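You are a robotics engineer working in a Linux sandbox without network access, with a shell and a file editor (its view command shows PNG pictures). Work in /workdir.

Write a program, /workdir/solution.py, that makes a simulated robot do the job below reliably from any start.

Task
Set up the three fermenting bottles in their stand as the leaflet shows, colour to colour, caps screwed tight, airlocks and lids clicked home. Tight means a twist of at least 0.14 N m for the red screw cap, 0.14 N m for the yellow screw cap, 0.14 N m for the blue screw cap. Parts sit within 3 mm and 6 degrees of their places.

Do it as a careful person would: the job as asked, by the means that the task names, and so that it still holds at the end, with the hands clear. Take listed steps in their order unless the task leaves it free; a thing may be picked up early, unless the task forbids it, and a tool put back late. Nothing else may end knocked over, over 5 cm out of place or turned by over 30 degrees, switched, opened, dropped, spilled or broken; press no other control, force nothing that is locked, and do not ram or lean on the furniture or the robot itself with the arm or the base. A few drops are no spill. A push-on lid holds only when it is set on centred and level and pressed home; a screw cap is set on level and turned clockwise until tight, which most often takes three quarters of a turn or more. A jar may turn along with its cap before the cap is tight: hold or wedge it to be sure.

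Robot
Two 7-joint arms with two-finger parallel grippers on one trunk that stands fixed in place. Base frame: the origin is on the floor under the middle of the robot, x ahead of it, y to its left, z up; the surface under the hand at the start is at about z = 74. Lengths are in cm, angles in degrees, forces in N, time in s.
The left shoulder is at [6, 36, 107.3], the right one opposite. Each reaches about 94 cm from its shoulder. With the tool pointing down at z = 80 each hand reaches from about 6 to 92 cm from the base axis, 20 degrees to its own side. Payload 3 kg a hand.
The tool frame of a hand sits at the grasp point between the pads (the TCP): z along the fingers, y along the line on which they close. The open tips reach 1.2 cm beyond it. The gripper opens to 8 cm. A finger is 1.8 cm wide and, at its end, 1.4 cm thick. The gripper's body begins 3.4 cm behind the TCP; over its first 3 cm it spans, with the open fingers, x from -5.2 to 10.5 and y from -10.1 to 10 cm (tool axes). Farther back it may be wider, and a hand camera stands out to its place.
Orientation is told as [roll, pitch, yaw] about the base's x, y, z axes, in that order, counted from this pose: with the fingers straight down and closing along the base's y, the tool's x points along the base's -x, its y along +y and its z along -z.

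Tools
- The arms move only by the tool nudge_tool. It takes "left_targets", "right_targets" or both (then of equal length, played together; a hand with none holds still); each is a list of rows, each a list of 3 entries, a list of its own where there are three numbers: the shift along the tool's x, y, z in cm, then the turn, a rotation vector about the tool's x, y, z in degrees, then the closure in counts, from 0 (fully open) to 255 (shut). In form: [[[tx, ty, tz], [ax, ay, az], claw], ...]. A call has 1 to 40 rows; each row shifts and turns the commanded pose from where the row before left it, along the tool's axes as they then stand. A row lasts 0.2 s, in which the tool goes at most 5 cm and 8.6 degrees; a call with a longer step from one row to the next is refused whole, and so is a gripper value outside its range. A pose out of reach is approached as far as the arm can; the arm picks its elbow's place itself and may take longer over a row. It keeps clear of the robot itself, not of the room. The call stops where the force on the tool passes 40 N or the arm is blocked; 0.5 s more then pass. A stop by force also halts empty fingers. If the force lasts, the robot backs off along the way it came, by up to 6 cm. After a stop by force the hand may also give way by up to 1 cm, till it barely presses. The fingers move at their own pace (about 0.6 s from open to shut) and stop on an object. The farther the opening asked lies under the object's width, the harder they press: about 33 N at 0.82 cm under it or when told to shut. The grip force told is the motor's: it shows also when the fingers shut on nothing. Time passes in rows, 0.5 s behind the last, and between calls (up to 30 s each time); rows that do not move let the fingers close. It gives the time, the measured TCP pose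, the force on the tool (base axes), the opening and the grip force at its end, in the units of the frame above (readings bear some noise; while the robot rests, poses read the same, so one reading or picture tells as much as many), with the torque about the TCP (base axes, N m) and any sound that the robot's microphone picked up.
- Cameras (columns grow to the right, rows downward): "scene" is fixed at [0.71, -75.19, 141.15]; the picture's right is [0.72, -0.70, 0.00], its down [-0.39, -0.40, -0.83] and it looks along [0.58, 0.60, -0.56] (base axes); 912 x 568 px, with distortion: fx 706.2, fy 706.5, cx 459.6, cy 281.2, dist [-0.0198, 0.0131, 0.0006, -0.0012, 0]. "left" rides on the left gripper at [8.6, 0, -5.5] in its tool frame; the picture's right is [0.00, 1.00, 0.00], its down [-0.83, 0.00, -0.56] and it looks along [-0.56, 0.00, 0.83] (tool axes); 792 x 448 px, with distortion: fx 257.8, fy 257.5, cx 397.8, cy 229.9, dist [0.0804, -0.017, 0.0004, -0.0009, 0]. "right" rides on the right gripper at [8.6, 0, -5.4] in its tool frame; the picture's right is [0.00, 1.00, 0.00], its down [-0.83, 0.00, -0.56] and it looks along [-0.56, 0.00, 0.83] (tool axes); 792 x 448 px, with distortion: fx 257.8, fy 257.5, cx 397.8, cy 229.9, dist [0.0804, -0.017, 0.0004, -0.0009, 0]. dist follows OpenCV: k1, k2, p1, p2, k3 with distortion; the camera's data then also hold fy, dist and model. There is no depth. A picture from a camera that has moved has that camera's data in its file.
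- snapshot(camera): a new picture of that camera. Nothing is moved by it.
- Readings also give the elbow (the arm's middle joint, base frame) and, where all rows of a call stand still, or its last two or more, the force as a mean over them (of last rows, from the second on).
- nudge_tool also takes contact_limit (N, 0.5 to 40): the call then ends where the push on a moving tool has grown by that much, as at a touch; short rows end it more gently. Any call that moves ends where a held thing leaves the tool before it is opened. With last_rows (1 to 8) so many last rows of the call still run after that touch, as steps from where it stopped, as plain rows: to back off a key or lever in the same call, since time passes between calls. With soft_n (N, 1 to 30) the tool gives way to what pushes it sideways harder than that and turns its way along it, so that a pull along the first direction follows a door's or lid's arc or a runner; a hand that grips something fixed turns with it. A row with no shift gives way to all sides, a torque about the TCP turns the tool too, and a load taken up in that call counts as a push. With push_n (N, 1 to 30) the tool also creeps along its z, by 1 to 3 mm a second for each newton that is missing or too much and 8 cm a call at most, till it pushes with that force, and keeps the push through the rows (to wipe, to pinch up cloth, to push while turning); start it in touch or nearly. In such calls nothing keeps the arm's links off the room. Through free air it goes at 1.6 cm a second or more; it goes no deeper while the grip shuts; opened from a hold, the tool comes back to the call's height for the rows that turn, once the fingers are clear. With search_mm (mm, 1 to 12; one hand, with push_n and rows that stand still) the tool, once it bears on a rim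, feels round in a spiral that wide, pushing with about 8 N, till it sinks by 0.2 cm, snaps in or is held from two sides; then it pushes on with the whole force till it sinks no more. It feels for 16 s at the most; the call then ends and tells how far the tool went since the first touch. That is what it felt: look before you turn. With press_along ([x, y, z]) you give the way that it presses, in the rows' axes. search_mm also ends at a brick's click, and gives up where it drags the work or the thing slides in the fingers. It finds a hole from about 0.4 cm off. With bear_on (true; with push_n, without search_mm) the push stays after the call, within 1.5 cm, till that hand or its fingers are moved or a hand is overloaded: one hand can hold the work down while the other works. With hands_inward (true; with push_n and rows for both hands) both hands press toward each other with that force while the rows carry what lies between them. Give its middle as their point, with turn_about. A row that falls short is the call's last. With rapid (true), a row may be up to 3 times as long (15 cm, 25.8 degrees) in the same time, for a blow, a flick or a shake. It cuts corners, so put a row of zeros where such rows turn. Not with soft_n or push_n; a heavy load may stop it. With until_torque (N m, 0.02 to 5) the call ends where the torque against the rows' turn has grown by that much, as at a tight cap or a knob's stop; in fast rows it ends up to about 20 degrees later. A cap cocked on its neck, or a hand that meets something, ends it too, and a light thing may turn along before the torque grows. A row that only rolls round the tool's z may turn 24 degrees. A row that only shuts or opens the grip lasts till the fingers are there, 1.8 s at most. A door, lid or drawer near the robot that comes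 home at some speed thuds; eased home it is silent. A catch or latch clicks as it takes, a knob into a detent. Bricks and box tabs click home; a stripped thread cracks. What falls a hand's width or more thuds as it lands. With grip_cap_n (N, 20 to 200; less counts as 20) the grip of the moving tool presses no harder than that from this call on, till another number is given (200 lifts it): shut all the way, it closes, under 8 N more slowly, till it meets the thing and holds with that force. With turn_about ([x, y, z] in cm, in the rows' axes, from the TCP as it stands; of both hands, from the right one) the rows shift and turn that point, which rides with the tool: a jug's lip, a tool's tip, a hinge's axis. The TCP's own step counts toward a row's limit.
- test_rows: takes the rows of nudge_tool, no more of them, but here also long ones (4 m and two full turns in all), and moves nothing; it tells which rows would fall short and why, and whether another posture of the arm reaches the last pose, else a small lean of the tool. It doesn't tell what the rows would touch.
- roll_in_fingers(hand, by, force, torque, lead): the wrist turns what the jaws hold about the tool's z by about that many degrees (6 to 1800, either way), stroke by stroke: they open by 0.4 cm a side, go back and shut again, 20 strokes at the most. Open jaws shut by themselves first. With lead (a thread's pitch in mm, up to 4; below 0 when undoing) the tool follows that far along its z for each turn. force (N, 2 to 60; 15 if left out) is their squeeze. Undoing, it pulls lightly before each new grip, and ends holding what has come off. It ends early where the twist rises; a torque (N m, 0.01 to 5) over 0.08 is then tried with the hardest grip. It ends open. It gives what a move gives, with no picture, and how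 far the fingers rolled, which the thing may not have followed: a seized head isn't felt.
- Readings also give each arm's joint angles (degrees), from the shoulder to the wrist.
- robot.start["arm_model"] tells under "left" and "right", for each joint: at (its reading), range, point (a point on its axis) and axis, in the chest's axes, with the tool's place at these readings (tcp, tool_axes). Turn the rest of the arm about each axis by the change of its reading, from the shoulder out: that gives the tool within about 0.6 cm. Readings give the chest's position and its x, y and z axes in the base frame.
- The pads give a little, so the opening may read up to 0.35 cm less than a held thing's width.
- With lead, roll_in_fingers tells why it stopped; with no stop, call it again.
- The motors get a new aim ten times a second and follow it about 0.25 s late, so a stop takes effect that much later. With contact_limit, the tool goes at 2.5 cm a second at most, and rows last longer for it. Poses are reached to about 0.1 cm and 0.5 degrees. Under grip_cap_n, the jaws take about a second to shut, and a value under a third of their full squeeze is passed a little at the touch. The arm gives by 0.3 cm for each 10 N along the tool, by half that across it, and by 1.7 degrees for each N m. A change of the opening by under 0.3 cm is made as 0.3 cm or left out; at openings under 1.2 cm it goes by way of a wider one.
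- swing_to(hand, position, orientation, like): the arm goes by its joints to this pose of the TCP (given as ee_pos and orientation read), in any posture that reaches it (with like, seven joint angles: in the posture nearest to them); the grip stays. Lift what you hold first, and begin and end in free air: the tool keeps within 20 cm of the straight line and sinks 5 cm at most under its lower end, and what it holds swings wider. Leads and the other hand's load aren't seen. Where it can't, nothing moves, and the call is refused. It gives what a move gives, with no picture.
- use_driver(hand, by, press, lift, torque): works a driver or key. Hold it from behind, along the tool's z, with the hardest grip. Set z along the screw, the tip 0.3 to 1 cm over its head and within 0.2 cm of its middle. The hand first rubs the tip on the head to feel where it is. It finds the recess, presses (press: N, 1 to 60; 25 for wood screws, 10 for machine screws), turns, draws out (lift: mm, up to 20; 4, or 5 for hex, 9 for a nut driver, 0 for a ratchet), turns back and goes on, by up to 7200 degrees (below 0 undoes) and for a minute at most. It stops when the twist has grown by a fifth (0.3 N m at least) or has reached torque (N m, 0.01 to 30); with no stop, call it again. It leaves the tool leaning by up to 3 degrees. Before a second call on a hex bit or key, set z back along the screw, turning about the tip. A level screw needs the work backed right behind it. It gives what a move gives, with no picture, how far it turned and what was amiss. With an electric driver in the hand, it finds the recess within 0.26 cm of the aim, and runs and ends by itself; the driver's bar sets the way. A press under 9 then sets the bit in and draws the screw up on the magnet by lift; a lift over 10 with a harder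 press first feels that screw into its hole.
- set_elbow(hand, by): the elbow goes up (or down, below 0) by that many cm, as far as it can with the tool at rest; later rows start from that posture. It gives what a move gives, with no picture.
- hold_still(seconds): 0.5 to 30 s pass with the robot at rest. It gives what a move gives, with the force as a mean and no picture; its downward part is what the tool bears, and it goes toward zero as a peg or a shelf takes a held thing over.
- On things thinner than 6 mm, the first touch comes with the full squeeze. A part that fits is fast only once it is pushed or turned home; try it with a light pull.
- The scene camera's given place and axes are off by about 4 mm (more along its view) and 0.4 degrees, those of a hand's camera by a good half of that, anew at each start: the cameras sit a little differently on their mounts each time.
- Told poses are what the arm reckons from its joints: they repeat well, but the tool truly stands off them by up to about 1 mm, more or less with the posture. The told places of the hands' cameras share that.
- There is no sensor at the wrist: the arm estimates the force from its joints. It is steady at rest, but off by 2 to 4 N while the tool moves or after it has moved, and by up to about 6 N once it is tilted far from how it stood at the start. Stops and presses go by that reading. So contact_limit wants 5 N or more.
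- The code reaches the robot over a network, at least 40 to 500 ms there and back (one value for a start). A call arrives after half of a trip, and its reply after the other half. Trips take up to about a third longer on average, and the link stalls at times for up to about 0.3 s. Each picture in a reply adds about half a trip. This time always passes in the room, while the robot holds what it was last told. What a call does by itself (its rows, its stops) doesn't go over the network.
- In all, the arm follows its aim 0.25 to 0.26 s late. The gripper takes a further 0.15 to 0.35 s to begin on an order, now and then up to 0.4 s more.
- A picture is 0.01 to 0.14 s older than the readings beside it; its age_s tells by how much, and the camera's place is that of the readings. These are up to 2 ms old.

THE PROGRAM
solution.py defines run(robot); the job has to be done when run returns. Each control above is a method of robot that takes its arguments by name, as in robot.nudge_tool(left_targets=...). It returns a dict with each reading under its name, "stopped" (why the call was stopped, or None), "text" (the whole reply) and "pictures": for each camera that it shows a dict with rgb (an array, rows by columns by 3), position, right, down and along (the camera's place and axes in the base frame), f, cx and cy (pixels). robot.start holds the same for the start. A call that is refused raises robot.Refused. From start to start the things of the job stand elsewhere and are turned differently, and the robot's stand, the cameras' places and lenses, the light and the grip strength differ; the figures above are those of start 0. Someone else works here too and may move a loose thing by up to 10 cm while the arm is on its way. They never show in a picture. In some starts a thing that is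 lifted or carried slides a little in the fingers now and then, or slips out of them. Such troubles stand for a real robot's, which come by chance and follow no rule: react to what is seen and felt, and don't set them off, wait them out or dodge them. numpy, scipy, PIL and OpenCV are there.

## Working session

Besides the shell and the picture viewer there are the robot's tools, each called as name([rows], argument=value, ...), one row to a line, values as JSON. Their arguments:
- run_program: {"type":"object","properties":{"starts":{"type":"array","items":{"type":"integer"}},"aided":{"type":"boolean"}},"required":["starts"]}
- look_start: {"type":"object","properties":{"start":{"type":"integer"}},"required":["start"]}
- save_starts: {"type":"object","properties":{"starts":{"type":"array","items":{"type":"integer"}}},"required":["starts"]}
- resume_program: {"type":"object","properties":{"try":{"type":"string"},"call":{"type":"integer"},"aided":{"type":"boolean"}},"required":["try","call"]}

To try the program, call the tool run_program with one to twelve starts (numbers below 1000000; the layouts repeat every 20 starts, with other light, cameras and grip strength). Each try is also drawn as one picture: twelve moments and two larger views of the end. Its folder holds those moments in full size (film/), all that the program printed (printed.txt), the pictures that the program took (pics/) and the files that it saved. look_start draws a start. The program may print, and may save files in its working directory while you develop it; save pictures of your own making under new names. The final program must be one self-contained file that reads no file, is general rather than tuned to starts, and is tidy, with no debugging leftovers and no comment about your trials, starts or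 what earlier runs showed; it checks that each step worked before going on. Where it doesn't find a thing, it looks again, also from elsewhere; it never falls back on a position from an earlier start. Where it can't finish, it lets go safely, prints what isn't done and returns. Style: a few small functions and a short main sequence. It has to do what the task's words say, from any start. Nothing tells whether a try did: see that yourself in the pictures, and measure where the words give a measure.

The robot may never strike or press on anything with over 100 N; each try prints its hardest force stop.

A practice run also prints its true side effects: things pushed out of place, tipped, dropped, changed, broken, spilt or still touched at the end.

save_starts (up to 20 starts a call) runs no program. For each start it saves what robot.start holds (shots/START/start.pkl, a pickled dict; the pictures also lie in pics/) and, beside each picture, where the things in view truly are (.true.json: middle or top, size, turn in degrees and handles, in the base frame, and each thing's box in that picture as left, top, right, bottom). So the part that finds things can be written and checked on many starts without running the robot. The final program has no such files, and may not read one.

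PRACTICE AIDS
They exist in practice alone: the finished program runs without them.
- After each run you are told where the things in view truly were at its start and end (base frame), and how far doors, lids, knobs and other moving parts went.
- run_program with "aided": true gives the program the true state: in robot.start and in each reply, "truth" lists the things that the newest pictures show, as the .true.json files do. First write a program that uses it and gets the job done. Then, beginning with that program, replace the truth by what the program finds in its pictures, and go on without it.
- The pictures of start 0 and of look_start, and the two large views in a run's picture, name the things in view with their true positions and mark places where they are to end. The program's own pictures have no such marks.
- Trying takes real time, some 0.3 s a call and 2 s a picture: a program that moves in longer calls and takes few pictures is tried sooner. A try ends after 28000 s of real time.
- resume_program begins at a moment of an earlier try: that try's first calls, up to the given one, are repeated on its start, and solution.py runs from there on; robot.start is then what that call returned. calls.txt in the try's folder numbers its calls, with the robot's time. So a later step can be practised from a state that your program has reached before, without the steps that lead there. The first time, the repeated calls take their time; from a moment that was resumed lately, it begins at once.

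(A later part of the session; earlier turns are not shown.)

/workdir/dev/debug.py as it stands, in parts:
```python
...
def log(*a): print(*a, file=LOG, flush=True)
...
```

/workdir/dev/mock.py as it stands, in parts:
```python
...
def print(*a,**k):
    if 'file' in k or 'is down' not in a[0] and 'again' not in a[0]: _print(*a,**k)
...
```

run_program(starts=[81,85,93,95,97,87,83,86,89,91], aided=true)

```text
start 81: the program ran to its end; ended at 1646 s after 952 calls; force stops 0; side effects: none; picture: runs/021_start81/film.png
truly, at the start (base frame, cm): bottle stand middle [57.0, 4.0, 75.5], turned -90.0 degrees; red brew bottle middle [67.6, 39.0, 80.3], turned 93.0 degrees; red neck ring middle [58.8, 36.4, 74.5], turned -86.0 degrees; airlock bell middle [49.7, -24.6, 75.5], turned 83.0 degrees; yellow brew bottle middle [60.3, 23.6, 80.3], turned -49.0 degrees; yellow neck ring middle [45.1, -9.0, 74.5], turned 142.0 degrees; airlock bell middle [57.5, -27.9, 75.5], turned -60.0 degrees; blue brew bottle middle [45.2, 27.1, 80.3], turned 1.0 degrees; blue neck ring middle [67.5, 9.5, 74.5], turned 158.0 degrees; airlock bell middle [41.3, -16.3, 75.5], turned 115.0 degrees; red screw cap middle [44.2, 42.2, 75.1], turned -133.0 degrees; red airlock middle [65.3, -14.5, 75.5], turned -95.0 degrees; red vented lid middle [45.5, -1.6, 75.0], turned -105.0 degrees; yellow screw cap middle [42.6, 6.8, 75.1], turned -36.0 degrees; yellow airlock middle [54.2, -16.4, 75.5], turned -119.0 degrees; yellow vented lid middle [47.8, -31.5, 75.0], turned 41.0 degrees
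truly, at the end (base frame, cm): bottle stand middle [57.1, 4.0, 75.5], turned -90.0 degrees; red brew bottle middle [57.2, 12.0, 81.3], turned 132.0 degrees; red neck ring middle [57.2, 11.9, 85.2], turned -69.0 degrees; airlock bell middle [57.1, 4.0, 91.6], turned 100.0 degrees; yellow brew bottle middle [57.2, 4.0, 81.3], turned -34.0 degrees; yellow neck ring middle [57.2, 3.9, 85.2], turned -124.0 degrees; blue brew bottle middle [57.2, -3.9, 81.3], turned 56.0 degrees; blue neck ring middle [57.3, -3.9, 85.2], turned -64.0 degrees; red screw cap middle [57.2, 12.0, 87.4], turned 46.0 degrees; red airlock middle [57.2, 12.0, 89.8], turned -48.0 degrees; red vented lid middle [57.2, 12.0, 92.6], turned -144.0 degrees; yellow screw cap middle [57.2, 4.0, 87.4], turned -101.0 degrees; yellow airlock middle [57.2, 4.0, 89.8], turned -50.0 degrees; yellow vented lid middle [57.2, 4.0, 92.6], turned 11.0 degrees; blue screw cap middle [57.2, -3.9, 87.4], turned -43.0 degrees; blue airlock middle [57.2, -3.9, 89.8], turned -82.0 degrees
the yellow cap slipped out of the fingers; looking again
the yellow cap is down, with a twist of 0.31 N m
the red cap is down, with a twist of 0.24 N m
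the blue cap is down, with a twist of 0.26 N m
the red airlock is not where it was; looking again
the red airlock slipped out of the fingers; looking again

start 85: the program ran to its end; ended at 1580 s after 838 calls; force stops 0; side effects: none; picture: runs/021_start85/film.png
truly, at the start (base frame, cm): bottle stand middle [40.1, -15.0, 75.5], turned 117.0 degrees; red brew bottle middle [54.9, -22.1, 80.3], turned -23.0 degrees; red neck ring middle [58.1, 11.5, 74.5], turned -42.0 degrees; airlock bell middle [35.2, -64.9, 75.5], turned -105.0 degrees; yellow brew bottle middle [69.0, 16.8, 80.3], turned -21.0 degrees; yellow neck ring middle [54.5, -12.6, 74.5], turned -140.0 degrees; airlock bell middle [50.5, -54.0, 75.5], turned 145.0 degrees; blue brew bottle middle [55.5, -3.1, 80.3], turned -173.0 degrees; blue neck ring middle [49.9, 13.5, 74.5], turned 50.0 degrees; airlock bell middle [38.7, -32.4, 75.5], turned -31.0 degrees; red screw cap middle [42.7, 11.2, 75.1], turned 125.0 degrees; red airlock middle [68.2, -65.4, 75.5], turned 118.0 degrees; red vented lid middle [47.0, -34.5, 75.0], turned 180.0 degrees; yellow screw cap middle [40.5, 17.7, 75.1], turned 94.0 degrees; yellow airlock middle [60.2, -70.7, 75.5], turned -115.0 degrees; yellow vented lid middle [35.5, -47.8, 75.0], turned -60.0 degrees
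truly, at the end (base frame, cm): bottle stand middle [40.2, -15.1, 75.5], turned 117.0 degrees; red brew bottle middle [43.9, -22.3, 81.3], turned -13.0 degrees; red neck ring middle [44.0, -22.3, 85.2], turned -20.0 degrees; yellow brew bottle middle [40.3, -15.1, 81.3], turned -146.0 degrees; yellow neck ring middle [40.2, -15.0, 85.2], turned 87.0 degrees; blue brew bottle middle [36.7, -8.0, 81.3], turned -132.0 degrees; blue neck ring middle [36.7, -8.0, 85.2], turned 169.0 degrees; airlock bell middle [40.2, -15.2, 91.6], turned 20.0 degrees; red screw cap middle [43.9, -22.3, 87.4], turned 16.0 degrees; red airlock middle [43.9, -22.3, 89.8], turned -60.0 degrees; red vented lid middle [43.9, -22.3, 92.6], turned -40.0 degrees; yellow screw cap middle [40.3, -15.1, 87.4], turned -164.0 degrees; yellow airlock middle [40.3, -15.1, 89.8], turned -15.0 degrees; yellow vented lid middle [40.3, -15.1, 92.6], turned 30.0 degrees; blue screw cap middle [36.7, -8.0, 87.4], turned 46.0 degrees; blue airlock middle [36.7, -8.0, 89.8], turned 47.0 degrees
the yellow cap is down, with a twist of 0.40 N m
the red cap is down, with a twist of 0.30 N m
the blue cap is down, with a twist of 0.29 N m
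no hand gets the white bell to its seat; looking again

start 93: the program ran to its end; ended at 1609 s after 898 calls; force stops 0; side effects: none; picture: runs/021_start93/film.png
truly, at the start (base frame, cm): bottle stand middle [46.3, -12.4, 75.5], turned -36.0 degrees; red brew bottle middle [47.6, 22.6, 80.3], turned 94.0 degrees; red neck ring middle [48.7, 35.3, 74.5], turned 89.0 degrees; airlock bell middle [70.3, -47.7, 75.5], turned -9.0 degrees; yellow brew bottle middle [64.9, 36.6, 80.3], turned -164.0 degrees; yellow neck ring middle [56.5, 10.8, 74.5], turned 134.0 degrees; airlock bell middle [54.2, -33.2, 75.5], turned -129.0 degrees; blue brew bottle middle [68.5, 21.7, 80.3], turned 49.0 degrees; blue neck ring middle [58.9, 20.3, 74.5], turned -99.0 degrees; airlock bell middle [62.5, -5.9, 75.5], turned 74.0 degrees; red screw cap middle [50.9, 29.0, 75.1], turned -89.0 degrees; red airlock middle [57.5, -42.5, 75.5], turned 66.0 degrees; red vented lid middle [47.9, -33.7, 75.0], turned -83.0 degrees; yellow screw cap middle [38.7, 15.8, 75.1], turned 106.0 degrees; yellow airlock middle [49.7, -45.3, 75.5], turned 42.0 degrees; yellow vented lid middle [43.4, -27.5, 75.0], turned 152.0 degrees
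truly, at the end (base frame, cm): bottle stand middle [46.4, -12.4, 75.5], turned -36.0 degrees; red brew bottle middle [40.1, -7.7, 81.3], turned 138.0 degrees; red neck ring middle [40.2, -7.7, 85.2], turned 121.0 degrees; airlock bell middle [46.5, -12.6, 91.6], turned 52.0 degrees; yellow brew bottle middle [46.5, -12.5, 81.3], turned -161.0 degrees; yellow neck ring middle [46.5, -12.5, 85.2], turned 150.0 degrees; blue brew bottle middle [53.0, -17.2, 81.3], turned 62.0 degrees; blue neck ring middle [53.0, -17.2, 85.2], turned -77.0 degrees; red screw cap middle [40.1, -7.7, 87.4], turned 104.0 degrees; red airlock middle [40.1, -7.7, 89.8], turned 82.0 degrees; red vented lid middle [40.1, -7.7, 92.6], turned 7.0 degrees; yellow screw cap middle [46.5, -12.5, 87.4], turned -101.0 degrees; yellow airlock middle [46.5, -12.5, 89.8], turned -78.0 degrees; yellow vented lid middle [46.5, -12.5, 92.6], turned -127.0 degrees; blue screw cap middle [53.0, -17.2, 87.4], turned 166.0 degrees; blue airlock middle [53.0, -17.2, 89.8], turned -80.0 degrees
the blue ring is not where it was; looking again
the yellow cap is down, with a twist of 0.21 N m
the red cap is down, with a twist of 0.33 N m
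the blue cap is down, with a twist of 0.21 N m
something is in the way of the red airlock; looking again
something is in the way of the white bell; looking again

start 95: the program ran to its end; ended at 1698 s after 892 calls; force stops 0; side effects: none; picture: runs/021_start95/film.png
truly, at the start (base frame, cm): bottle stand middle [57.3, -11.7, 75.5], turned -86.0 degrees; red brew bottle middle [75.3, 19.6, 80.3], turned -98.0 degrees; red neck ring middle [55.2, 16.4, 74.5], turned -58.0 degrees; airlock bell middle [60.1, -34.2, 75.5], turned 51.0 degrees; yellow brew bottle middle [67.9, 28.7, 80.3], turned 151.0 degrees; yellow neck ring middle [44.1, 29.9, 74.5], turned -179.0 degrees; airlock bell middle [47.5, -41.9, 75.5], turned 77.0 degrees; blue brew bottle middle [52.3, 7.8, 80.3], turned -96.0 degrees; blue neck ring middle [44.7, 11.4, 74.5], turned -65.0 degrees; airlock bell middle [76.5, -46.1, 75.5], turned -42.0 degrees; red screw cap middle [58.1, 29.4, 75.1], turned 104.0 degrees; red airlock middle [54.9, -47.9, 75.5], turned -160.0 degrees; red vented lid middle [67.7, -11.6, 75.0], turned 174.0 degrees; yellow screw cap middle [77.5, 28.2, 75.1], turned 89.0 degrees; yellow airlock middle [74.2, -37.6, 75.5], turned 114.0 degrees; yellow vented lid middle [67.5, -30.6, 75.0], turned -146.0 degrees
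truly, at the end (base frame, cm): bottle stand middle [57.3, -11.7, 75.5], turned -86.0 degrees; red brew bottle middle [56.9, -3.7, 81.3], turned -73.0 degrees; red neck ring middle [57.0, -3.7, 85.2], turned -22.0 degrees; yellow brew bottle middle [57.4, -11.8, 81.3], turned -172.0 degrees; yellow neck ring middle [57.5, -11.7, 85.2], turned -148.0 degrees; blue brew bottle middle [58.0, -19.7, 81.3], turned -10.0 degrees; blue neck ring middle [58.0, -19.7, 85.2], turned 30.0 degrees; airlock bell middle [57.4, -11.7, 91.6], turned 1.0 degrees; red screw cap middle [56.9, -3.7, 87.4], turned -122.0 degrees; red airlock middle [56.9, -3.7, 89.8], turned 72.0 degrees; red vented lid middle [56.9, -3.7, 92.6], turned 60.0 degrees; yellow screw cap middle [57.4, -11.8, 87.4], turned -62.0 degrees; yellow airlock middle [57.4, -11.8, 89.8], turned 39.0 degrees; yellow vented lid middle [57.4, -11.8, 92.6], turned -86.0 degrees; blue screw cap middle [58.0, -19.7, 87.4], turned 103.0 degrees; blue airlock middle [58.0, -19.7, 89.8], turned -68.0 degrees
the red lid is not where it was; looking again
the yellow cap is down, with a twist of 0.24 N m
the red cap is down, with a twist of 0.15 N m
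the blue cap is down, with a twist of 0.23 N m
something is in the way of the blue airlock; looking again

start 97: the program ran to its end; ended at 1575 s after 945 calls; force stops 0; side effects: none; picture: runs/021_start97/film.png
truly, at the start (base frame, cm): bottle stand middle [46.7, -20.2, 75.5], turned -91.0 degrees; red brew bottle middle [63.0, 7.8, 80.3], turned -140.0 degrees; red neck ring middle [33.5, -12.3, 74.5], turned 122.0 degrees; airlock bell middle [56.0, -32.9, 75.5], turned -111.0 degrees; yellow brew bottle middle [67.9, 20.7, 80.3], turned -6.0 degrees; yellow neck ring middle [56.1, -26.7, 74.5], turned 115.0 degrees; airlock bell middle [50.4, -55.6, 75.5], turned -15.0 degrees; blue brew bottle middle [40.1, 3.4, 80.3], turned -1.0 degrees; blue neck ring middle [53.9, 0.8, 74.5], turned 29.0 degrees; airlock bell middle [50.6, -48.0, 75.5], turned 153.0 degrees; red screw cap middle [54.9, 10.7, 75.1], turned 143.0 degrees; red airlock middle [48.1, -41.5, 75.5], turned -116.0 degrees; red vented lid middle [37.5, -19.9, 75.0], turned 123.0 degrees; yellow screw cap middle [49.2, 18.9, 75.1], turned -53.0 degrees; yellow airlock middle [66.5, -67.3, 75.5], turned 23.0 degrees; yellow vented lid middle [32.7, -60.3, 75.0], turned -26.0 degrees
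truly, at the end (base frame, cm): bottle stand middle [46.7, -20.3, 75.5], turned -91.0 degrees; red brew bottle middle [46.7, -12.3, 81.3], turned -105.0 degrees; red neck ring middle [46.6, -12.3, 85.2], turned 73.0 degrees; yellow brew bottle middle [46.8, -20.2, 81.3], turned 6.0 degrees; yellow neck ring middle [46.8, -20.2, 85.2], turned 75.0 degrees; airlock bell middle [46.9, -20.2, 91.6], turned 55.0 degrees; blue brew bottle middle [46.7, -28.4, 81.3], turned -27.0 degrees; blue neck ring middle [46.7, -28.4, 85.2], turned 33.0 degrees; red screw cap middle [46.7, -12.3, 87.4], turned -24.0 degrees; red airlock middle [46.7, -12.3, 89.8], turned 71.0 degrees; red vented lid middle [46.7, -12.3, 92.6], turned -47.0 degrees; yellow screw cap middle [46.8, -20.2, 87.4], turned 138.0 degrees; yellow airlock middle [46.8, -20.2, 89.8], turned -37.0 degrees; yellow vented lid middle [46.8, -20.2, 92.6], turned 64.0 degrees; blue screw cap middle [46.7, -28.4, 87.4], turned -25.0 degrees; blue airlock middle [46.7, -28.4, 89.8], turned -68.0 degrees
the blue bottle does not go in; looking again
the yellow cap is down, with a twist of 0.23 N m
the red cap is down, with a twist of 0.17 N m
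the blue cap is down, with a twist of 0.21 N m

start 87: the program ran to its end; ended at 1083 s after 545 calls; force stops 0; side effects: ferment yellow airlock on the floor; picture: runs/021_start87/film.png
truly, at the start (base frame, cm): bottle stand middle [57.0, -16.0, 75.5], turned -90.0 degrees; red brew bottle middle [56.4, 17.4, 80.3], turned 134.0 degrees; red neck ring middle [65.2, 2.7, 74.5], turned -40.0 degrees; airlock bell middle [41.1, -31.4, 75.5], turned -101.0 degrees; yellow brew bottle middle [73.5, 10.9, 80.3], turned 167.0 degrees; yellow neck ring middle [45.5, 3.3, 74.5], turned -5.0 degrees; airlock bell middle [50.6, -51.7, 75.5], turned -91.0 degrees; blue brew bottle middle [57.0, 8.4, 80.3], turned -80.0 degrees; blue neck ring middle [78.2, 19.5, 74.5], turned 55.0 degrees; airlock bell middle [56.6, -48.7, 75.5], turned -116.0 degrees; red screw cap middle [44.0, -19.6, 75.1], turned 70.0 degrees; red airlock middle [67.0, -33.5, 75.5], turned -107.0 degrees; red vented lid middle [49.8, -57.1, 75.0], turned 126.0 degrees; yellow screw cap middle [48.2, -2.8, 75.1], turned -96.0 degrees; yellow airlock middle [67.1, -20.9, 75.5], turned 79.0 degrees; yellow vented lid middle [54.6, -33.5, 75.0], turned -7.0 degrees
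truly, at the end (base frame, cm): bottle stand middle [57.1, -16.0, 75.5], turned -90.0 degrees; red brew bottle middle [57.2, -8.0, 81.3], turned 150.0 degrees; red neck ring middle [57.2, -8.0, 85.2], turned 65.0 degrees; airlock bell middle [41.1, -31.4, 75.5], turned -101.0 degrees; yellow brew bottle middle [57.2, -16.0, 81.3], turned -111.0 degrees; yellow neck ring middle [57.2, -15.9, 85.2], turned 52.0 degrees; airlock bell middle [50.6, -51.7, 75.5], turned -91.0 degrees; blue brew bottle middle [57.2, -24.0, 81.3], turned -42.0 degrees; blue neck ring middle [57.2, -24.0, 85.2], turned 58.0 degrees; airlock bell middle [56.6, -48.7, 75.5], turned -116.0 degrees; red screw cap middle [57.2, -8.0, 87.4], turned -124.0 degrees; red airlock middle [67.0, -33.5, 75.5], turned -107.0 degrees; red vented lid middle [49.8, -57.1, 75.0], turned 126.0 degrees; yellow screw cap middle [57.2, -16.0, 87.4], turned 96.0 degrees; yellow airlock middle [36.1, 25.9, 76.8], turned -146.0 degrees; yellow vented lid middle [54.6, -33.5, 75.0], turned -7.0 degrees
the yellow cap is down, with a twist of 0.30 N m
the red cap is down, with a twist of 0.23 N m
the blue cap is down, with a twist of 0.22 N m
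the yellow airlock has shifted too far in the fingers; looking again
the yellow airlock does not get down to the table; backing off
the yellow airlock does not get down to the table; backing off
the yellow airlock does not get down to the table; backing off
the yellow airlock slipped out of the fingers; backing off
not done: the hands do not get clear

start 83: the program ran to its end; ended at 1192 s after 745 calls; force stops 0; side effects: none; picture: runs/021_start83/film.png
truly, at the start (base frame, cm): bottle stand middle [61.3, -13.8, 75.5], turned -7.0 degrees; red brew bottle middle [77.4, 21.9, 80.3], turned 89.0 degrees; red neck ring middle [50.6, 37.3, 74.5], turned 46.0 degrees; airlock bell middle [69.1, -53.7, 75.5], turned -53.0 degrees; yellow brew bottle middle [67.2, 8.4, 80.3], turned 153.0 degrees; yellow neck ring middle [63.6, -3.0, 74.5], turned -119.0 degrees; airlock bell middle [66.5, -36.1, 75.5], turned 32.0 degrees; blue brew bottle middle [86.4, 29.0, 80.3], turned 136.0 degrees; blue neck ring middle [56.0, -0.1, 74.5], turned -138.0 degrees; airlock bell middle [64.4, -24.5, 75.5], turned -112.0 degrees; red screw cap middle [62.2, 29.7, 75.1], turned 173.0 degrees; red airlock middle [82.0, -51.7, 75.5], turned 137.0 degrees; red vented lid middle [47.6, -41.7, 75.0], turned -126.0 degrees; yellow screw cap middle [48.7, 29.7, 75.1], turned 49.0 degrees; yellow airlock middle [57.8, -40.3, 75.5], turned 162.0 degrees; yellow vented lid middle [60.1, -49.6, 75.0], turned 174.0 degrees
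truly, at the end (base frame, cm): bottle stand middle [61.3, -13.9, 75.5], turned -7.0 degrees; red brew bottle middle [53.4, -13.0, 81.3], turned -98.0 degrees; red neck ring middle [53.4, -13.0, 85.2], turned 21.0 degrees; airlock bell middle [61.5, -13.8, 91.6], turned -52.0 degrees; yellow brew bottle middle [61.4, -13.8, 81.3], turned -162.0 degrees; yellow neck ring middle [61.5, -13.8, 85.2], turned -14.0 degrees; blue brew bottle middle [87.5, 36.2, 76.7], turned 179.0 degrees; blue neck ring middle [56.0, -0.1, 74.5], turned -138.0 degrees; airlock bell middle [64.4, -24.5, 75.5], turned -112.0 degrees; red screw cap middle [53.4, -13.0, 87.4], turned 116.0 degrees; red airlock middle [53.4, -13.0, 89.8], turned 105.0 degrees; red vented lid middle [53.4, -13.0, 92.6], turned -96.0 degrees; yellow screw cap middle [61.4, -13.8, 87.4], turned -23.0 degrees; yellow airlock middle [61.4, -13.8, 89.8], turned -50.0 degrees; yellow vented lid middle [61.4, -13.8, 92.6], turned -156.0 degrees; blue screw cap middle [81.8, 39.2, 75.1], turned 164.0 degrees
the blue bottle slipped out of the fingers; looking again
no hand gets at the blue bottle; looking again
no hand gets at the blue bottle; looking again
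no hand gets at the blue bottle; looking again
no hand gets at the blue bottle; looking again
the yellow cap is down, with a twist of 0.29 N m
the red cap is down, with a twist of 0.23 N m
not done: the blue bottle from its bottle on

start 86: the program ran to its end; ended at 1383 s after 738 calls; force stops 0; side effects: none; picture: runs/021_start86/film.png
truly, at the start (base frame, cm): bottle stand middle [59.2, 4.4, 75.5], turned 3.0 degrees; red brew bottle middle [71.0, 22.5, 80.3], turned -128.0 degrees; red neck ring middle [59.7, 29.2, 74.5], turned 59.0 degrees; airlock bell middle [69.1, -12.6, 75.5], turned 30.0 degrees; yellow brew bottle middle [55.6, 37.6, 80.3], turned 22.0 degrees; yellow neck ring middle [43.3, -11.1, 74.5], turned 38.0 degrees; airlock bell middle [65.7, -32.3, 75.5], turned 170.0 degrees; blue brew bottle middle [48.8, 28.3, 80.3], turned -104.0 degrees; blue neck ring middle [74.3, 35.1, 74.5], turned 74.0 degrees; airlock bell middle [63.8, -5.1, 75.5], turned -139.0 degrees; red screw cap middle [45.9, 21.0, 75.1], turned -119.0 degrees; red airlock middle [79.2, -51.5, 75.5], turned -170.0 degrees; red vented lid middle [52.2, -17.0, 75.0], turned -10.0 degrees; yellow screw cap middle [51.8, 14.4, 75.1], turned 5.0 degrees; yellow airlock middle [70.1, -6.4, 75.5], turned -36.0 degrees; yellow vented lid middle [63.4, -54.5, 75.0], turned -120.0 degrees
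truly, at the end (base frame, cm): bottle stand middle [59.2, 4.4, 75.5], turned 3.0 degrees; red brew bottle middle [51.2, 4.0, 81.3], turned -13.0 degrees; red neck ring middle [51.1, 4.0, 85.2], turned 172.0 degrees; airlock bell middle [59.2, 4.7, 91.6], turned 81.0 degrees; yellow brew bottle middle [59.2, 4.6, 81.3], turned 33.0 degrees; yellow neck ring middle [59.2, 4.6, 85.2], turned 169.0 degrees; blue brew bottle middle [67.2, 4.8, 81.3], turned -87.0 degrees; blue neck ring middle [67.2, 4.8, 85.2], turned 177.0 degrees; red screw cap middle [51.2, 4.0, 87.4], turned 85.0 degrees; red airlock middle [51.2, 4.0, 89.8], turned -90.0 degrees; red vented lid middle [51.2, 4.0, 92.6], turned 80.0 degrees; yellow screw cap middle [59.2, 4.6, 87.4], turned 166.0 degrees; yellow airlock middle [59.2, 4.6, 89.8], turned -88.0 degrees; yellow vented lid middle [59.2, 4.6, 92.6], turned -60.0 degrees; blue screw cap middle [67.2, 4.8, 87.4], turned 75.0 degrees; blue airlock middle [67.2, 4.8, 89.8], turned 56.0 degrees
the yellow cap is down, with a twist of 0.29 N m
the red cap is down, with a twist of 0.24 N m
the blue cap is down, with a twist of 0.22 N m

start 89: the program ran to its end; ended at 1222 s after 750 calls; force stops 0; side effects: none; picture: runs/021_start89/film.png
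truly, at the start (base frame, cm): bottle stand middle [59.5, -1.0, 75.5], turned -85.0 degrees; red brew bottle middle [68.5, 41.6, 80.3], turned -160.0 degrees; red neck ring middle [56.9, 18.8, 74.5], turned 95.0 degrees; airlock bell middle [63.9, -20.8, 75.5], turned -135.0 degrees; yellow brew bottle middle [58.5, 39.2, 80.3], turned -26.0 degrees; yellow neck ring middle [70.8, -5.0, 74.5], turned -134.0 degrees; airlock bell middle [57.9, -30.8, 75.5], turned 96.0 degrees; blue brew bottle middle [69.8, 29.4, 80.3], turned -115.0 degrees; blue neck ring middle [77.9, 30.4, 74.5], turned 153.0 degrees; airlock bell middle [46.1, -23.8, 75.5], turned 48.0 degrees; red screw cap middle [48.4, 7.3, 75.1], turned -126.0 degrees; red airlock middle [81.9, -40.9, 75.5], turned 139.0 degrees; red vented lid middle [47.8, -2.9, 75.0], turned 79.0 degrees; yellow screw cap middle [56.5, 25.7, 75.1], turned 63.0 degrees; yellow airlock middle [53.5, -21.1, 75.5], turned 64.0 degrees; yellow vented lid middle [58.2, -43.7, 75.0], turned 138.0 degrees
truly, at the end (base frame, cm): bottle stand middle [59.7, -0.9, 75.5], turned -86.0 degrees; red brew bottle middle [59.1, 7.1, 81.3], turned -153.0 degrees; red neck ring middle [59.1, 7.1, 85.2], turned 142.0 degrees; yellow brew bottle middle [59.8, -0.9, 81.3], turned -32.0 degrees; yellow neck ring middle [59.8, -1.0, 85.2], turned 27.0 degrees; blue brew bottle middle [60.4, -8.9, 81.3], turned -81.0 degrees; blue neck ring middle [60.4, -8.9, 85.2], turned -166.0 degrees; airlock bell middle [59.9, -1.0, 91.6], turned 70.0 degrees; red screw cap middle [59.1, 7.1, 87.4], turned 61.0 degrees; red airlock middle [59.1, 7.1, 89.8], turned 89.0 degrees; red vented lid middle [59.1, 7.1, 92.6], turned 49.0 degrees; yellow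 screw cap middle [59.8, -0.9, 87.4], turned -123.0 degrees; yellow airlock middle [59.8, -0.9, 89.8], turned 50.0 degrees; yellow vented lid middle [59.8, -0.9, 92.6], turned 158.0 degrees; blue screw cap middle [60.4, -8.9, 87.4], turned -113.0 degrees; blue airlock middle [60.4, -8.9, 89.8], turned -62.0 degrees
the yellow cap is down, with a twist of 0.19 N m
the red cap is down, with a twist of 0.32 N m
the blue cap is down, with a twist of 0.37 N m

start 91: the program ran to its end; ended at 1656 s after 867 calls; force stops 0; side effects: none; picture: runs/021_start91/film.png
truly, at the start (base frame, cm): bottle stand middle [60.7, -3.9, 75.5], turned -140.0 degrees; red brew bottle middle [52.6, 15.5, 80.3], turned -178.0 degrees; red neck ring middle [74.7, 42.9, 74.5], turned 20.0 degrees; airlock bell middle [53.4, -26.7, 75.5], turned 44.0 degrees; yellow brew bottle middle [58.9, 40.1, 80.3], turned 103.0 degrees; yellow neck ring middle [60.6, 14.3, 74.5], turned 60.0 degrees; airlock bell middle [50.2, -20.1, 75.5], turned -78.0 degrees; blue brew bottle middle [84.7, 35.7, 80.3], turned -26.0 degrees; blue neck ring middle [70.1, 20.5, 74.5], turned -146.0 degrees; airlock bell middle [72.1, -18.7, 75.5], turned -15.0 degrees; red screw cap middle [53.0, 27.9, 75.1], turned 179.0 degrees; red airlock middle [53.1, -39.2, 75.5], turned -156.0 degrees; red vented lid middle [63.6, -35.9, 75.0], turned -61.0 degrees; yellow screw cap middle [48.6, 37.3, 75.1], turned -65.0 degrees; yellow airlock middle [51.7, -32.0, 75.5], turned -176.0 degrees; yellow vented lid middle [65.3, -19.5, 75.0], turned 27.0 degrees
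truly, at the end (base frame, cm): bottle stand middle [60.7, -3.9, 75.5], turned -140.0 degrees; red brew bottle middle [66.9, 1.1, 81.3], turned -102.0 degrees; red neck ring middle [66.9, 1.1, 85.2], turned 76.0 degrees; yellow brew bottle middle [60.8, -4.0, 81.3], turned 115.0 degrees; yellow neck ring middle [60.8, -4.1, 85.2], turned 113.0 degrees; blue brew bottle middle [54.7, -9.1, 81.3], turned -84.0 degrees; blue neck ring middle [54.7, -9.1, 85.2], turned -113.0 degrees; airlock bell middle [60.8, -3.9, 91.6], turned 34.0 degrees; red screw cap middle [66.9, 1.1, 87.4], turned 15.0 degrees; red airlock middle [66.9, 1.1, 89.8], turned 92.0 degrees; red vented lid middle [66.9, 1.1, 92.6], turned 0.0 degrees; yellow screw cap middle [60.8, -4.0, 87.4], turned 97.0 degrees; yellow airlock middle [60.8, -4.0, 89.8], turned -62.0 degrees; yellow vented lid middle [60.8, -4.0, 92.6], turned 120.0 degrees; blue screw cap middle [54.7, -9.1, 87.4], turned -53.0 degrees; blue airlock middle [54.7, -9.1, 89.8], turned -73.0 degrees
the yellow cap is down, with a twist of 0.17 N m
the red cap is down, with a twist of 0.20 N m
the blue cap is down, with a twist of 0.20 N m
the seat of the blue airlock is not where it was; looking again
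```

```bash
cd /workdir && cat dev/f.sh; grep -n "FAILED\|SHIFT\|FETCH\|HELD\|PICKED" runs/021_start87/log.txt | tail -22 | cut -c1-220; awk '/FETCH yellow airlock/{f=1} f' runs/021_start87/log.txt | cut -c1-250 | head -90
```

```text
#!/bin/bash
# f.sh RUN PATTERN before after
grep -n -B${3:-12} -A${4:-2} -E "$2" /workdir/runs/$1*/log.txt | sed -E 's/ +/ /g; s/np\.[A-Za-z0-9_]+//g' | cut -c1-${5:-210}
206:PICKED red ring true-est [ 0.06 -0.1  -0.  ] tilt 0 yaw -40.0 
213:HELD 0.89 [ 0.07  0.02 -0.02] 0.1 true-est [ 0.08 -0.04  0.01] tilt 0 yaw 20.0
227:FETCH blue ring [78.06 19.43 74.5 ] left [ 78.06  19.43  75.45   0.     0.   -40.  ] 0.88
236:PICKED blue ring true-est [ 0.02 -0.    0.  ] tilt 0 yaw 56.0 
243:HELD 0.86 [-0.23 -0.07  0.03] -0.0 true-est [ 0.1   0.09 -0.03] tilt 0 yaw -21.0
258:FETCH yellow cap [48.17 -2.86 75.15] right [ 48.06  -2.65  75.68   0.    28.   120.  ] 1.13
267:PICKED yellow cap true-est [-0.07 -0.08  0.05] tilt 0 yaw -96.0 
274:HELD 0.9 [-0.04 -0.04 -0.  ] -0.0 true-est [ 0.02 -0.05  0.03] tilt 1 yaw -166.0
358:FETCH red cap [ 43.96 -19.63  75.15] left [ 43.96 -19.63  75.55   0.     0.   -30.  ] 0.47
367:PICKED red cap true-est [-0.06  0.08  0.05] tilt 0 yaw 70.0 
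374:HELD 0.7 [-0.06 -0.12 -0.05] -0.1 true-est [-0.    0.02  0.02] tilt 0 yaw 10.0
460:FETCH blue cap [43.86 19.7  75.15] right [ 43.83  19.8   75.56   0.    12.   110.  ] 0.42
469:PICKED blue cap ? 
476:HELD 0.83 [-0.   -0.02  0.05] -0.1 ?
560:FETCH yellow airlock [ 60.  -40.   75.5] right [ 60.   -40.7   75.68   0.    28.   -90.12] 2.78
569:PICKED yellow airlock true-est [ 0.01 -0.01 -0.  ] tilt 90 yaw 0.0 
578:HELD 0.34 [0.04 0.06 0.05] 0.1 true-est [-1.38  1.12  0.05] tilt 6 yaw -63.0
579:FAILED the yellow airlock has shifted too far in the fingers
593:FAILED2 the yellow airlock does not get down to the table
606:FAILED2 the yellow airlock does not get down to the table
619:FAILED2 the yellow airlock does not get down to the table
630:FAILED2 the yellow airlock slipped out of the fingers
FETCH yellow airlock [ 60.  -40.   75.5] right [ 60.   -40.7   75.68   0.    28.   -90.12] 2.78
   #466 851.6 r [ 37.98 -50.03 110.03   0.3    0.     0.  ] miss [ 0.    0.   -0.01] F [-0.1 -3.9  0.7] w 4.15  J [-24 -37   0 149   0  68 -24]   
   #468 856.2 r [ 50.02 -40.71  98.94   0.    28.   -90.4 ] miss [ 0.02 -0.01 -0.06] F [ 0.4 -0.5 -1. ] w 4.15  J [-27  -7  12 140  33  60  54]   
   #469 860.3 r [ 60.07 -40.76  81.63   0.1   28.   -90.1 ] miss [ 0.07 -0.06 -0.06] F [ 0.3  0.  -1.2] w 4.15  J [-25  28  14 123  33  41  51]   
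   picture 56
FIT yellow airlock moved [ 0.24 -0.08  0.  ] scores 0.92 0.89 fine-rough [-0.06 -0.08  0.  ] az -90.0 -91.0 true-est [-0.04 -0.02 -0.  ] tilt 90 yaw 0.0
   #471 861.6 r [ 60.28 -40.88  80.6    0.1   28.   -90.7 ] miss [ 0.05 -0.09 -0.09] F [ 0.7  1.  -0.2] w 4.15  J [-25  30  14 122  33  40  51]   
   #472 864.8 r [ 60.29 -40.89  75.66   0.1   27.9  -90.6 ] miss [ 0.06 -0.1  -0.03] F [ 0.7 -0.5 -3.3] w 4.15 c J [-24  37  14 120  34  35  48]   
   #473 866.0 r [ 60.28 -40.89  75.62   0.1   27.9  -90.6 ] miss [ 0.05 -0.1  -0.07] F [ 0.6 -0.4 -3.1] w 2.9  J [-24  37  14 120  34  35  48]   
PICKED yellow airlock true-est [ 0.01 -0.01 -0.  ] tilt 90 yaw 0.0 
   #474 867.9 r [ 60.25 -40.88  81.61   0.1   27.9  -90.7 ] miss [ 0.02 -0.09 -0.08] F [ 4.2  0.3 -3. ] w 2.67  J [-24  28  14 122  33  41  51]   true-est [-0.06 -0.22 -1.79] tilt 84 yaw 13.0
   #477 871.5 r [ 60.03 -40.81 103.98   0.1   27.9  -90.7 ] miss [ 0.03  0.   -0.02] F [ 0.8  1.4 -1.1] w 2.67  J [-24   4  11 119  29  66  64]   true-est [-0.04 -0.19 -1.86] tilt 84 yaw 13.0
   #478 876.9 r [ 59.11 -32.49 103.88  -0.1   28.1   94.8 ] miss [ 0.04  0.05 -0.12] F [ 1.7 -0.7  1.7] w 2.67  J [-17   2  30 123 -32  64 -66]   true-est [ 0.02 -0.01 -1.76] tilt 84 yaw -162.0
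   #479 880.0 r [ 58.2  -24.26 104.07   0.2  -62.    94.8 ] miss [0.05 0.01 0.07] F [ 0.  -0.4 -4.3] w 2.67  J [ -26    8   21  123   60   77 -129]   true-est [-0.19  1.74  0.04] tilt 6 yaw -108.0
   #480 881.8 r [ 57.2  -16.04 103.93   0.3  -62.   139.8 ] miss [-0.02 -0.05 -0.07] F [-0.6 -1.2 -2.8] w 2.67  J [ -19   31   30   93   31  101 -132]   true-est [-1.41  1.07  0.08] tilt 6 yaw -63.0
   #481 884.1 r [ 57.22 -15.96  94.42   0.2  -62.   139.7 ] miss [0.   0.03 0.01] F [ 1.6  0.6 -2.6] w 2.67  J [ -17   38   28   96   28   93 -137]   true-est [-1.43  1.09  0.09] tilt 6 yaw -63.0
HOVER yellow airlock true-est [-1.43  1.09  0.09] tilt 6 yaw -63.0 seat true-est [-1.43  1.12  3.9 ] tilt 6 yaw -63.0
   picture 57
HELD 0.34 [0.04 0.06 0.05] 0.1 true-est [-1.38  1.12  0.05] tilt 6 yaw -63.0
FAILED the yellow airlock has shifted too far in the fingers
   #483 886.1 l [ 37.99  50.04 110.01   0.1    0.    -0.1 ] miss [-0.01  0.01 -0.01] F [0.5 0.5 0.4] w 7.16  J [ -4 -39 -17 149 -11  69 -14]   
   #484 887.0 l [ 37.99  50.04 110.01   0.1    0.    -0.1 ] miss [-0.01  0.01 -0.01] F [0.5 0.6 0.4] w 7.16  J [ -4 -39 -17 149 -11  69 -14]   
   picture 58
   #486 888.3 l [ 37.99  50.04 110.01   0.1    0.    -0.1 ] miss [0. 0. 0.] F [0.5 0.5 0.4] w 8.0  J [ -4 -39 -17 149 -11  69 -14]   
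   #487 890.4 r [ 57.23 -16.03 101.97   0.3  -61.9  139.6 ] miss [ 0.01 -0.05 -0.03] F [ 0.5 -0.9 -3. ] w 2.67  J [ -19   32   30   94   30   99 -133]   true-est [-1.44  1.06  0.14] tilt 6 yaw -64.0
   picture 59
   #490 892.2 r [ 57.25 -16.01 103.96   0.3  -62.   139.7 ] miss [ 0.02  0.02 -0.04] F [-0.4 -0.1 -3.2] w 2.67  J [ -19   31   31   93   31  101 -132]   true-est [-1.46  1.04  0.05] tilt 6 yaw -64.0
   #491 897.0 r [ 38.12 -50.08 110.01   0.     0.3    0.2 ] miss [ 0.12 -0.08  0.01] F [ 0.8 -0.2  0.1] w 2.67  J [-63 -44  33 148  23  73 -45]   true-est [ 0.94 -0.12 -1.63] tilt 56 yaw 142.0
   #495 927.6 r [ 51.55   8.72  99.17  -0.3   27.5  119.9 ] miss [-0.05  0.02  0.17] F [ 1.9 -0.8  0.6] w 2.64  J [-81 -42 120  96  10  68 -80]   true-est [-0.05 -0.03 -1.84] tilt 83 yaw -136.0
   #496 931.8 r [ 51.6    8.76  78.27  -0.3   27.6  119.9 ] miss [0.   0.06 0.15] F [ 0.1  0.2 -0.8] w 2.64  J [-89 -60 132  97  20  50 -78]   true-est [-0.   -0.06 -1.85] tilt 83 yaw -136.0
   #497 933.4 r [ 51.59   8.83  77.46  -0.2   27.6  119.9 ] miss [-0.01  0.13  2.14] F [ 0.9 -0.4 -1. ] w 2.64 c J [-89 -61 133  96  20  50 -78] stopped in row 5 (right hand): the force on the tool changed by as much as was asked; the commanded pose 
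   #498 934.6 r [ 51.63   8.77  77.34  -0.2   27.6  119.9 ] miss [0.03 0.07 2.02] F [ 0.9  0.  -0.5] w 2.64 c J [-89 -61 133  96  20  50 -78] stopped in row 3 (right hand): the force on the tool changed by as much as was asked; the commanded pose now
   #499 935.7 r [ 51.63   8.78  77.35  -0.2   27.6  119.9 ] miss [0.03 0.08 2.03] F [ 1.7  0.1 -0.8] w 2.64 c J [-89 -61 133  96  20  50 -78] stopped in row 2 (right hand): the force on the tool changed by as much as was asked; the commanded pose now
FAILED2 the yellow airlock does not get down to the table
   #500 936.6 l [ 37.99  50.04 110.01   0.1    0.    -0.1 ] miss [0. 0. 0.] F [ 1.   1.4 -0.2] w 8.0  J [ -4 -39 -17 149 -11  69 -14]   
   #501 937.4 l [ 37.99  50.04 110.01   0.1    0.    -0.1 ] miss [0. 0. 0.] F [ 0.9  1.4 -0.2] w 8.0  J [ -4 -39 -17 149 -11  69 -14]   
   picture 60
   #503 938.5 l [ 37.99  50.04 110.01   0.1    0.    -0.1 ] miss [0. 0. 0.] F [ 1.   1.5 -0.2] w 8.0  J [ -4 -39 -17 149 -11  69 -14]   
   #504 940.6 r [ 51.62   8.75  85.36  -0.2   27.6  119.9 ] miss [0.02 0.05 0.01] F [1.  0.2 1. ] w 2.64  J [-85 -53 127  99  17  56 -79]   true-est [-0.02 -0.05 -1.74] tilt 90 yaw -151.0
   picture 61
   #507 942.7 r [ 51.58   8.8   98.99  -0.2   27.6  119.9 ] miss [-0.04  0.05 -0.01] F [ 1.7 -0.5  0.5] w 2.64  J [-80 -44 118  96  11  68 -81]   true-est [ 0.02 -0.1  -1.77] tilt 90 yaw -151.0
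   #508 946.7 r [ 38.06 -49.98 110.17  -0.2    0.2    0.2 ] miss [0.06 0.02 0.17] F [1.6 0.2 0.2] w 2.64  J [-62 -44  32 148  23  73 -45]   true-est [ 0.8  -0.12 -1.49] tilt 63 yaw 135.0
   #512 979.6 r [39.99  8.49 98.87  0.   28.   29.8 ] miss [-0.01  0.09 -0.13] F [ 1.1 -1.   0.6] w 2.55  J [-77 -46 110  95  42 100  -6]   true-est [ 0.01 -0.09 -1.85] tilt 91 yaw 118.0
   #513 984.4 r [52.7   8.48 78.    0.   28.   29.9 ] miss [ 0.    0.08 -0.12] F [ 1.   0.  -0.1] w 2.55  J [-106  -73  126   69   53   93  -11]   true-est [ 0.1  -0.08 -1.88] tilt 91 yaw 118.0
   #514 985.8 r [52.7   8.49 77.46  0.   28.   29.9 ] miss [0.   0.09 2.14] F [1.2 0.2 0. ] w 2.55 c J [-106  -73  126   68   53   93  -11] stopped in row 4 (right hand): the force on the tool changed by as much as was asked; the commanded pose now l
   #515 986.9 r [52.69  8.49 77.46  0.   28.   29.9 ] miss [-0.01  0.09  2.14] F [ 1.1  0.1 -0.1] w 2.55 c J [-106  -73  126   68   53   93  -11] stopped in row 2 (right hand): the force on the tool changed by as much as was asked; the commanded pose
FAILED2 the yellow airlock does not get down to the table
   #516 987.8 l [ 37.99  50.04 110.01   0.1    0.    -0.1 ] miss [0. 0. 0.] F [ 2.   1.1 -0.5] w 8.0  J [ -4 -39 -17 149 -11  69 -14]   
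   #517 988.6 l [ 37.99  50.04 110.01   0.1    0.    -0.1 ] miss [0. 0. 0.] F [ 2.   1.1 -0.4] w 8.0  J [ -4 -39 -17 149 -11  69 -14]   
   picture 62
   #519 989.7 l [ 37.99  50.04 110.01   0.1    0.    -0.1 ] miss [0. 0. 0.] F [ 2.   1.1 -0.4] w 8.0  J [ -4 -39 -17 149 -11  69 -14]   
   #520 991.8 r [52.78  8.52 85.43 -0.1  28.   29.8 ] miss [ 0.08  0.12 -0.03] F [ 0.6 -2.7 -0.6] w 2.55  J [-104  -67  122   70   50   99  -11]   true-est [ 0.02 -0.12 -1.81] tilt 90 yaw 119.0
   picture 63
   #523 993.8 r [49.93  8.56 99.04 -0.1  28.   29.9 ] miss [-0.07  0.04  0.04] F [ 2.5 -0.4  0.1] w 2.55  J [-98 -56 115  72  45 108  -9]   true-est [ 0.07 -0.06 -1.82] tilt 90 yaw 119.0
   #524 997.2 r [ 38.09 -50.05 110.09  -0.1    0.     0.4 ] miss [ 0.09 -0.05  0.09] F [ 1.1 -1.1 -0.8] w 2.55  J [-67 -46  36 148  26  75 -48]   true-est [ 0.87 -0.14 -1.61] tilt 62 yaw 130.0
   #528 1030.9 r [ 60.02   4.64  98.95  -0.1   28.   119.8 ] miss [ 0.02 -0.06 -0.05] F [1.2 0.2 0.5] w 2.55  J [-93 -46 122  89  11  67 -87]   true-est [-0.02 -0.14 -1.83] tilt 90 yaw -152.0
   #529 1035.1 r [ 63.56   4.64  78.07  -0.1   28.   120.2 ] miss [-0.04 -0.06 -0.05] F [ 1.2 -0.1  0. ] w 2.52  J [-105  -67  134   81   19   53  -85]   true-est [ 0.04 -0.15 -1.85] tilt 92 yaw -155.0
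   #530 1036.5 r [ 63.53   4.59  77.54   0.    28.   120.2 ] miss [-0.07 -0.11  2.22] F [ 1.7 -2.3 -0.5] w 2.52 c J [-105  -67  134   81   19   52  -84] stopped in row 3 (right hand): the force on the tool changed by as much as was asked; the command
   #531 1037.5 r [ 63.53   4.61  77.53   0.    28.   120.2 ] miss [-0.07 -0.09  2.21] F [ 1.3 -2.1 -0.6] w 2.52 c J [-105  -67  134   81   19   52  -84] stopped in row 2 (right hand): the force on the tool changed by as much as was asked; the command
FAILED2 the yellow airlock does not get down to the table
   #532 1038.4 l [ 37.98  50.04 110.01   0.1    0.    -0.1 ] miss [-0.01  0.    0.  ] F [ 0.9  0.7 -0.2] w 8.0  J [ -4 -39 -17 149 -11  69 -14]   
   #533 1039.2 l [ 37.98  50.04 110.01   0.1    0.    -0.1 ] miss [-0.01  0.    0.  ] F [ 0.9  0.6 -0.1] w 8.0  J [ -4 -39 -17 149 -11  69 -14]   
   picture 64
   #535 1040.5 l [ 37.98  50.04 110.01   0.1    0.    -0.1 ] miss [0. 0. 0.] F [ 1.   0.7 -0.1] w 8.0  J [ -4 -39 -17 149 -11  69 -14]   
   #536 1042.5 r [ 63.48   4.7   85.44   0.    28.   120.2 ] miss [-0.12  0.   -0.09] F [0.9 0.3 0.4] w 2.52  J [-102  -60  130   84   17   57  -87]   true-est [ 0.02 -0.11 -1.92] tilt 90 yaw -150.0
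   picture 65
   #539 1044.5 r [ 60.03   4.78  99.06   0.    28.   120.3 ] miss [0.03 0.08 0.06] F [ 0.4  0.7 -0.4] w 2.52  J [-93 -46 122  89  11  67 -87]   true-est [-0.03 -0.09 -1.94] tilt 90 yaw -150.0
   #540 1048.4 r [ 37.89 -50.03 110.23  -0.1    0.3   -0.3 ] miss [-0.11 -0.03  0.23] F [-0.1  0.1  0.6] w 2.52  J [-66 -46  35 148  25  75 -47]   true-est [ 0.87 -0.07 -1.65] tilt 62 yaw 129.0
   #541 1049.2 r [ 38.02 -49.83 109.96   0.2    0.     0.3 ] miss [ 0.02  0.17 -0.04] F [ 0.1 -0.1  1.5] w 2.52  J [-65 -46  35 148  26  74 -47]   true-est [ 0.94 -0.07 -1.68] tilt 62 yaw 130.0
   #545 1082.6 r [ 49.8    8.75 100.27   0.    24.9  132.3 ] miss [-1.51 -7.65  1.27] F [ 0.4 -0.5  0.2] w 0.0  J [-73 -38 114 104  11  60 -91] stopped in row 12 (right hand): the held thing left the tool; the commanded pose is now the measured one {
FAILED2 the yellow airlock slipped out of the fingers
END 1082.6 cpu 153.002785688
```

View /workdir/runs/021_start87/film.png

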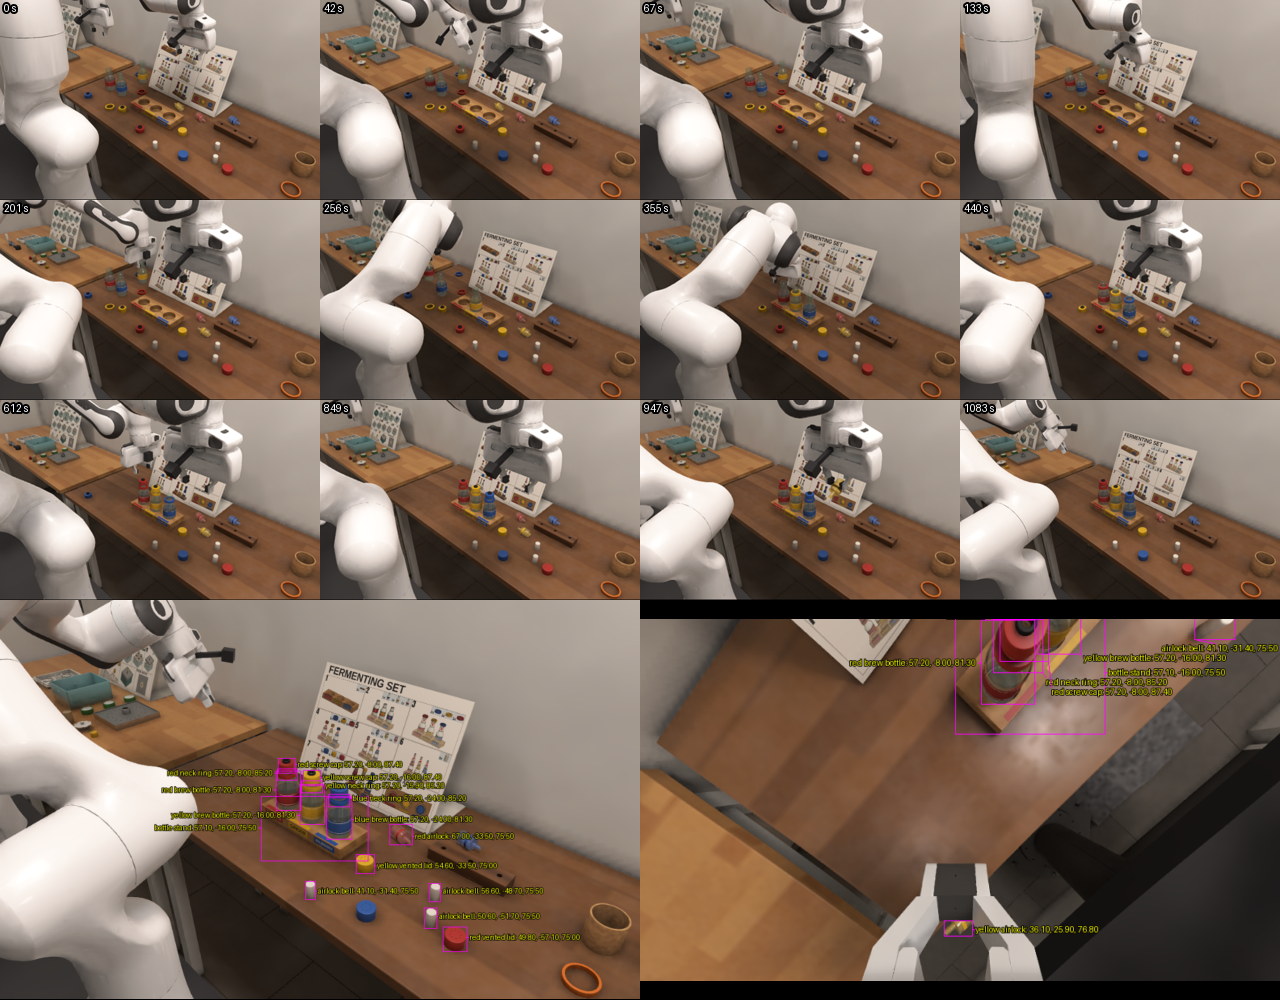

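```bash
cd /workdir && cat > dev/slips.py <<'EOF'
import re,sys,glob,numpy as np
for f in sorted(sum([glob.glob(f'/workdir/runs/{p}*/log.txt') for p in sys.argv[1:]],[])):
    last=None; name=None; n=0; picks=0; ev=[]
    for l in open(f):
        if l.startswith('PICKED'):
            name=' '.join(l.split()[1:3]); n=0; picks+=1; m=re.search(r'true-est \[([^\]]*)\]',l); last=np.array(m[1].split(),float) if m else None
        elif l.startswith('   #') and name:
            n+=1; m=re.search(r'true-est \[([^\]]*)\] tilt (\d+)',l); p=re.search(r'\[([^\]]*)\]',l)[1].split(); w=re.search(r' w ([\d.]+)',l)[1]
            if 'left the tool' in l or (float(w)<0.5): ev.append(f'{name} OUT at move {n} z={p[2]} {l.split()[0]}'); name=None; continue
            if m and last is not None:
                e=np.array(m[1].split(),float)
                if abs(np.linalg.norm(e)-np.linalg.norm(last))>0.4 and np.linalg.norm(e)>np.linalg.norm(last): ev.append(f'{name} slid {np.linalg.norm(e):.1f} {e} tilt {m[2]} move {n} z={p[2]} w={w} {l.split()[0]}')
                last=e
        elif l.startswith(('IN ','FAILED','FETCH','SHIFT','HOVER')): name=None
    print(f.split('/')[-2],picks,'; '.join(ev))
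EOF
python dev/slips.py 013 014 015 017 021
```

```text
013_start20 0 
013_start21 0 
013_start22 0 
013_start23 0 
013_start24 0 
013_start25 0 
013_start26 0 
013_start27 0 
013_start28 0 
013_start29 0 
014_start30 0 
014_start31 0 
014_start32 0 
014_start33 0 
014_start34 0 
014_start35 0 
014_start36 0 
014_start37 0 
014_start38 0 
014_start39 0 
015_start40 14 
015_start47 19 
015_start58 15 
017_start60 22 
017_start61 11 
017_start62 19 
017_start64 20 
017_start65 18 
017_start67 21 
017_start68 19 
017_start73 16 
017_start75 22 
017_start77 21 yellow bottle OUT at move 1 z=89.44 #97
021_start81 24 yellow cap OUT at move 1 z=81.56 #252; red airlock OUT at move 1 z=80.62 #647
021_start83 14 blue bottle OUT at move 2 z=92.76 #131
021_start85 20 
021_start86 19 
021_start87 11 yellow airlock slid 1.8 [-0.06 -0.22 -1.79] tilt 84 move 1 z=81.61 w=2.67 #474
021_start89 19 yellow ring slid 0.6 [-0.09 -0.13 -0.55] tilt 1 move 2 z=103.91 w=4.16 #154
021_start91 21 
021_start93 20 
021_start95 22 
021_start97 23 
```

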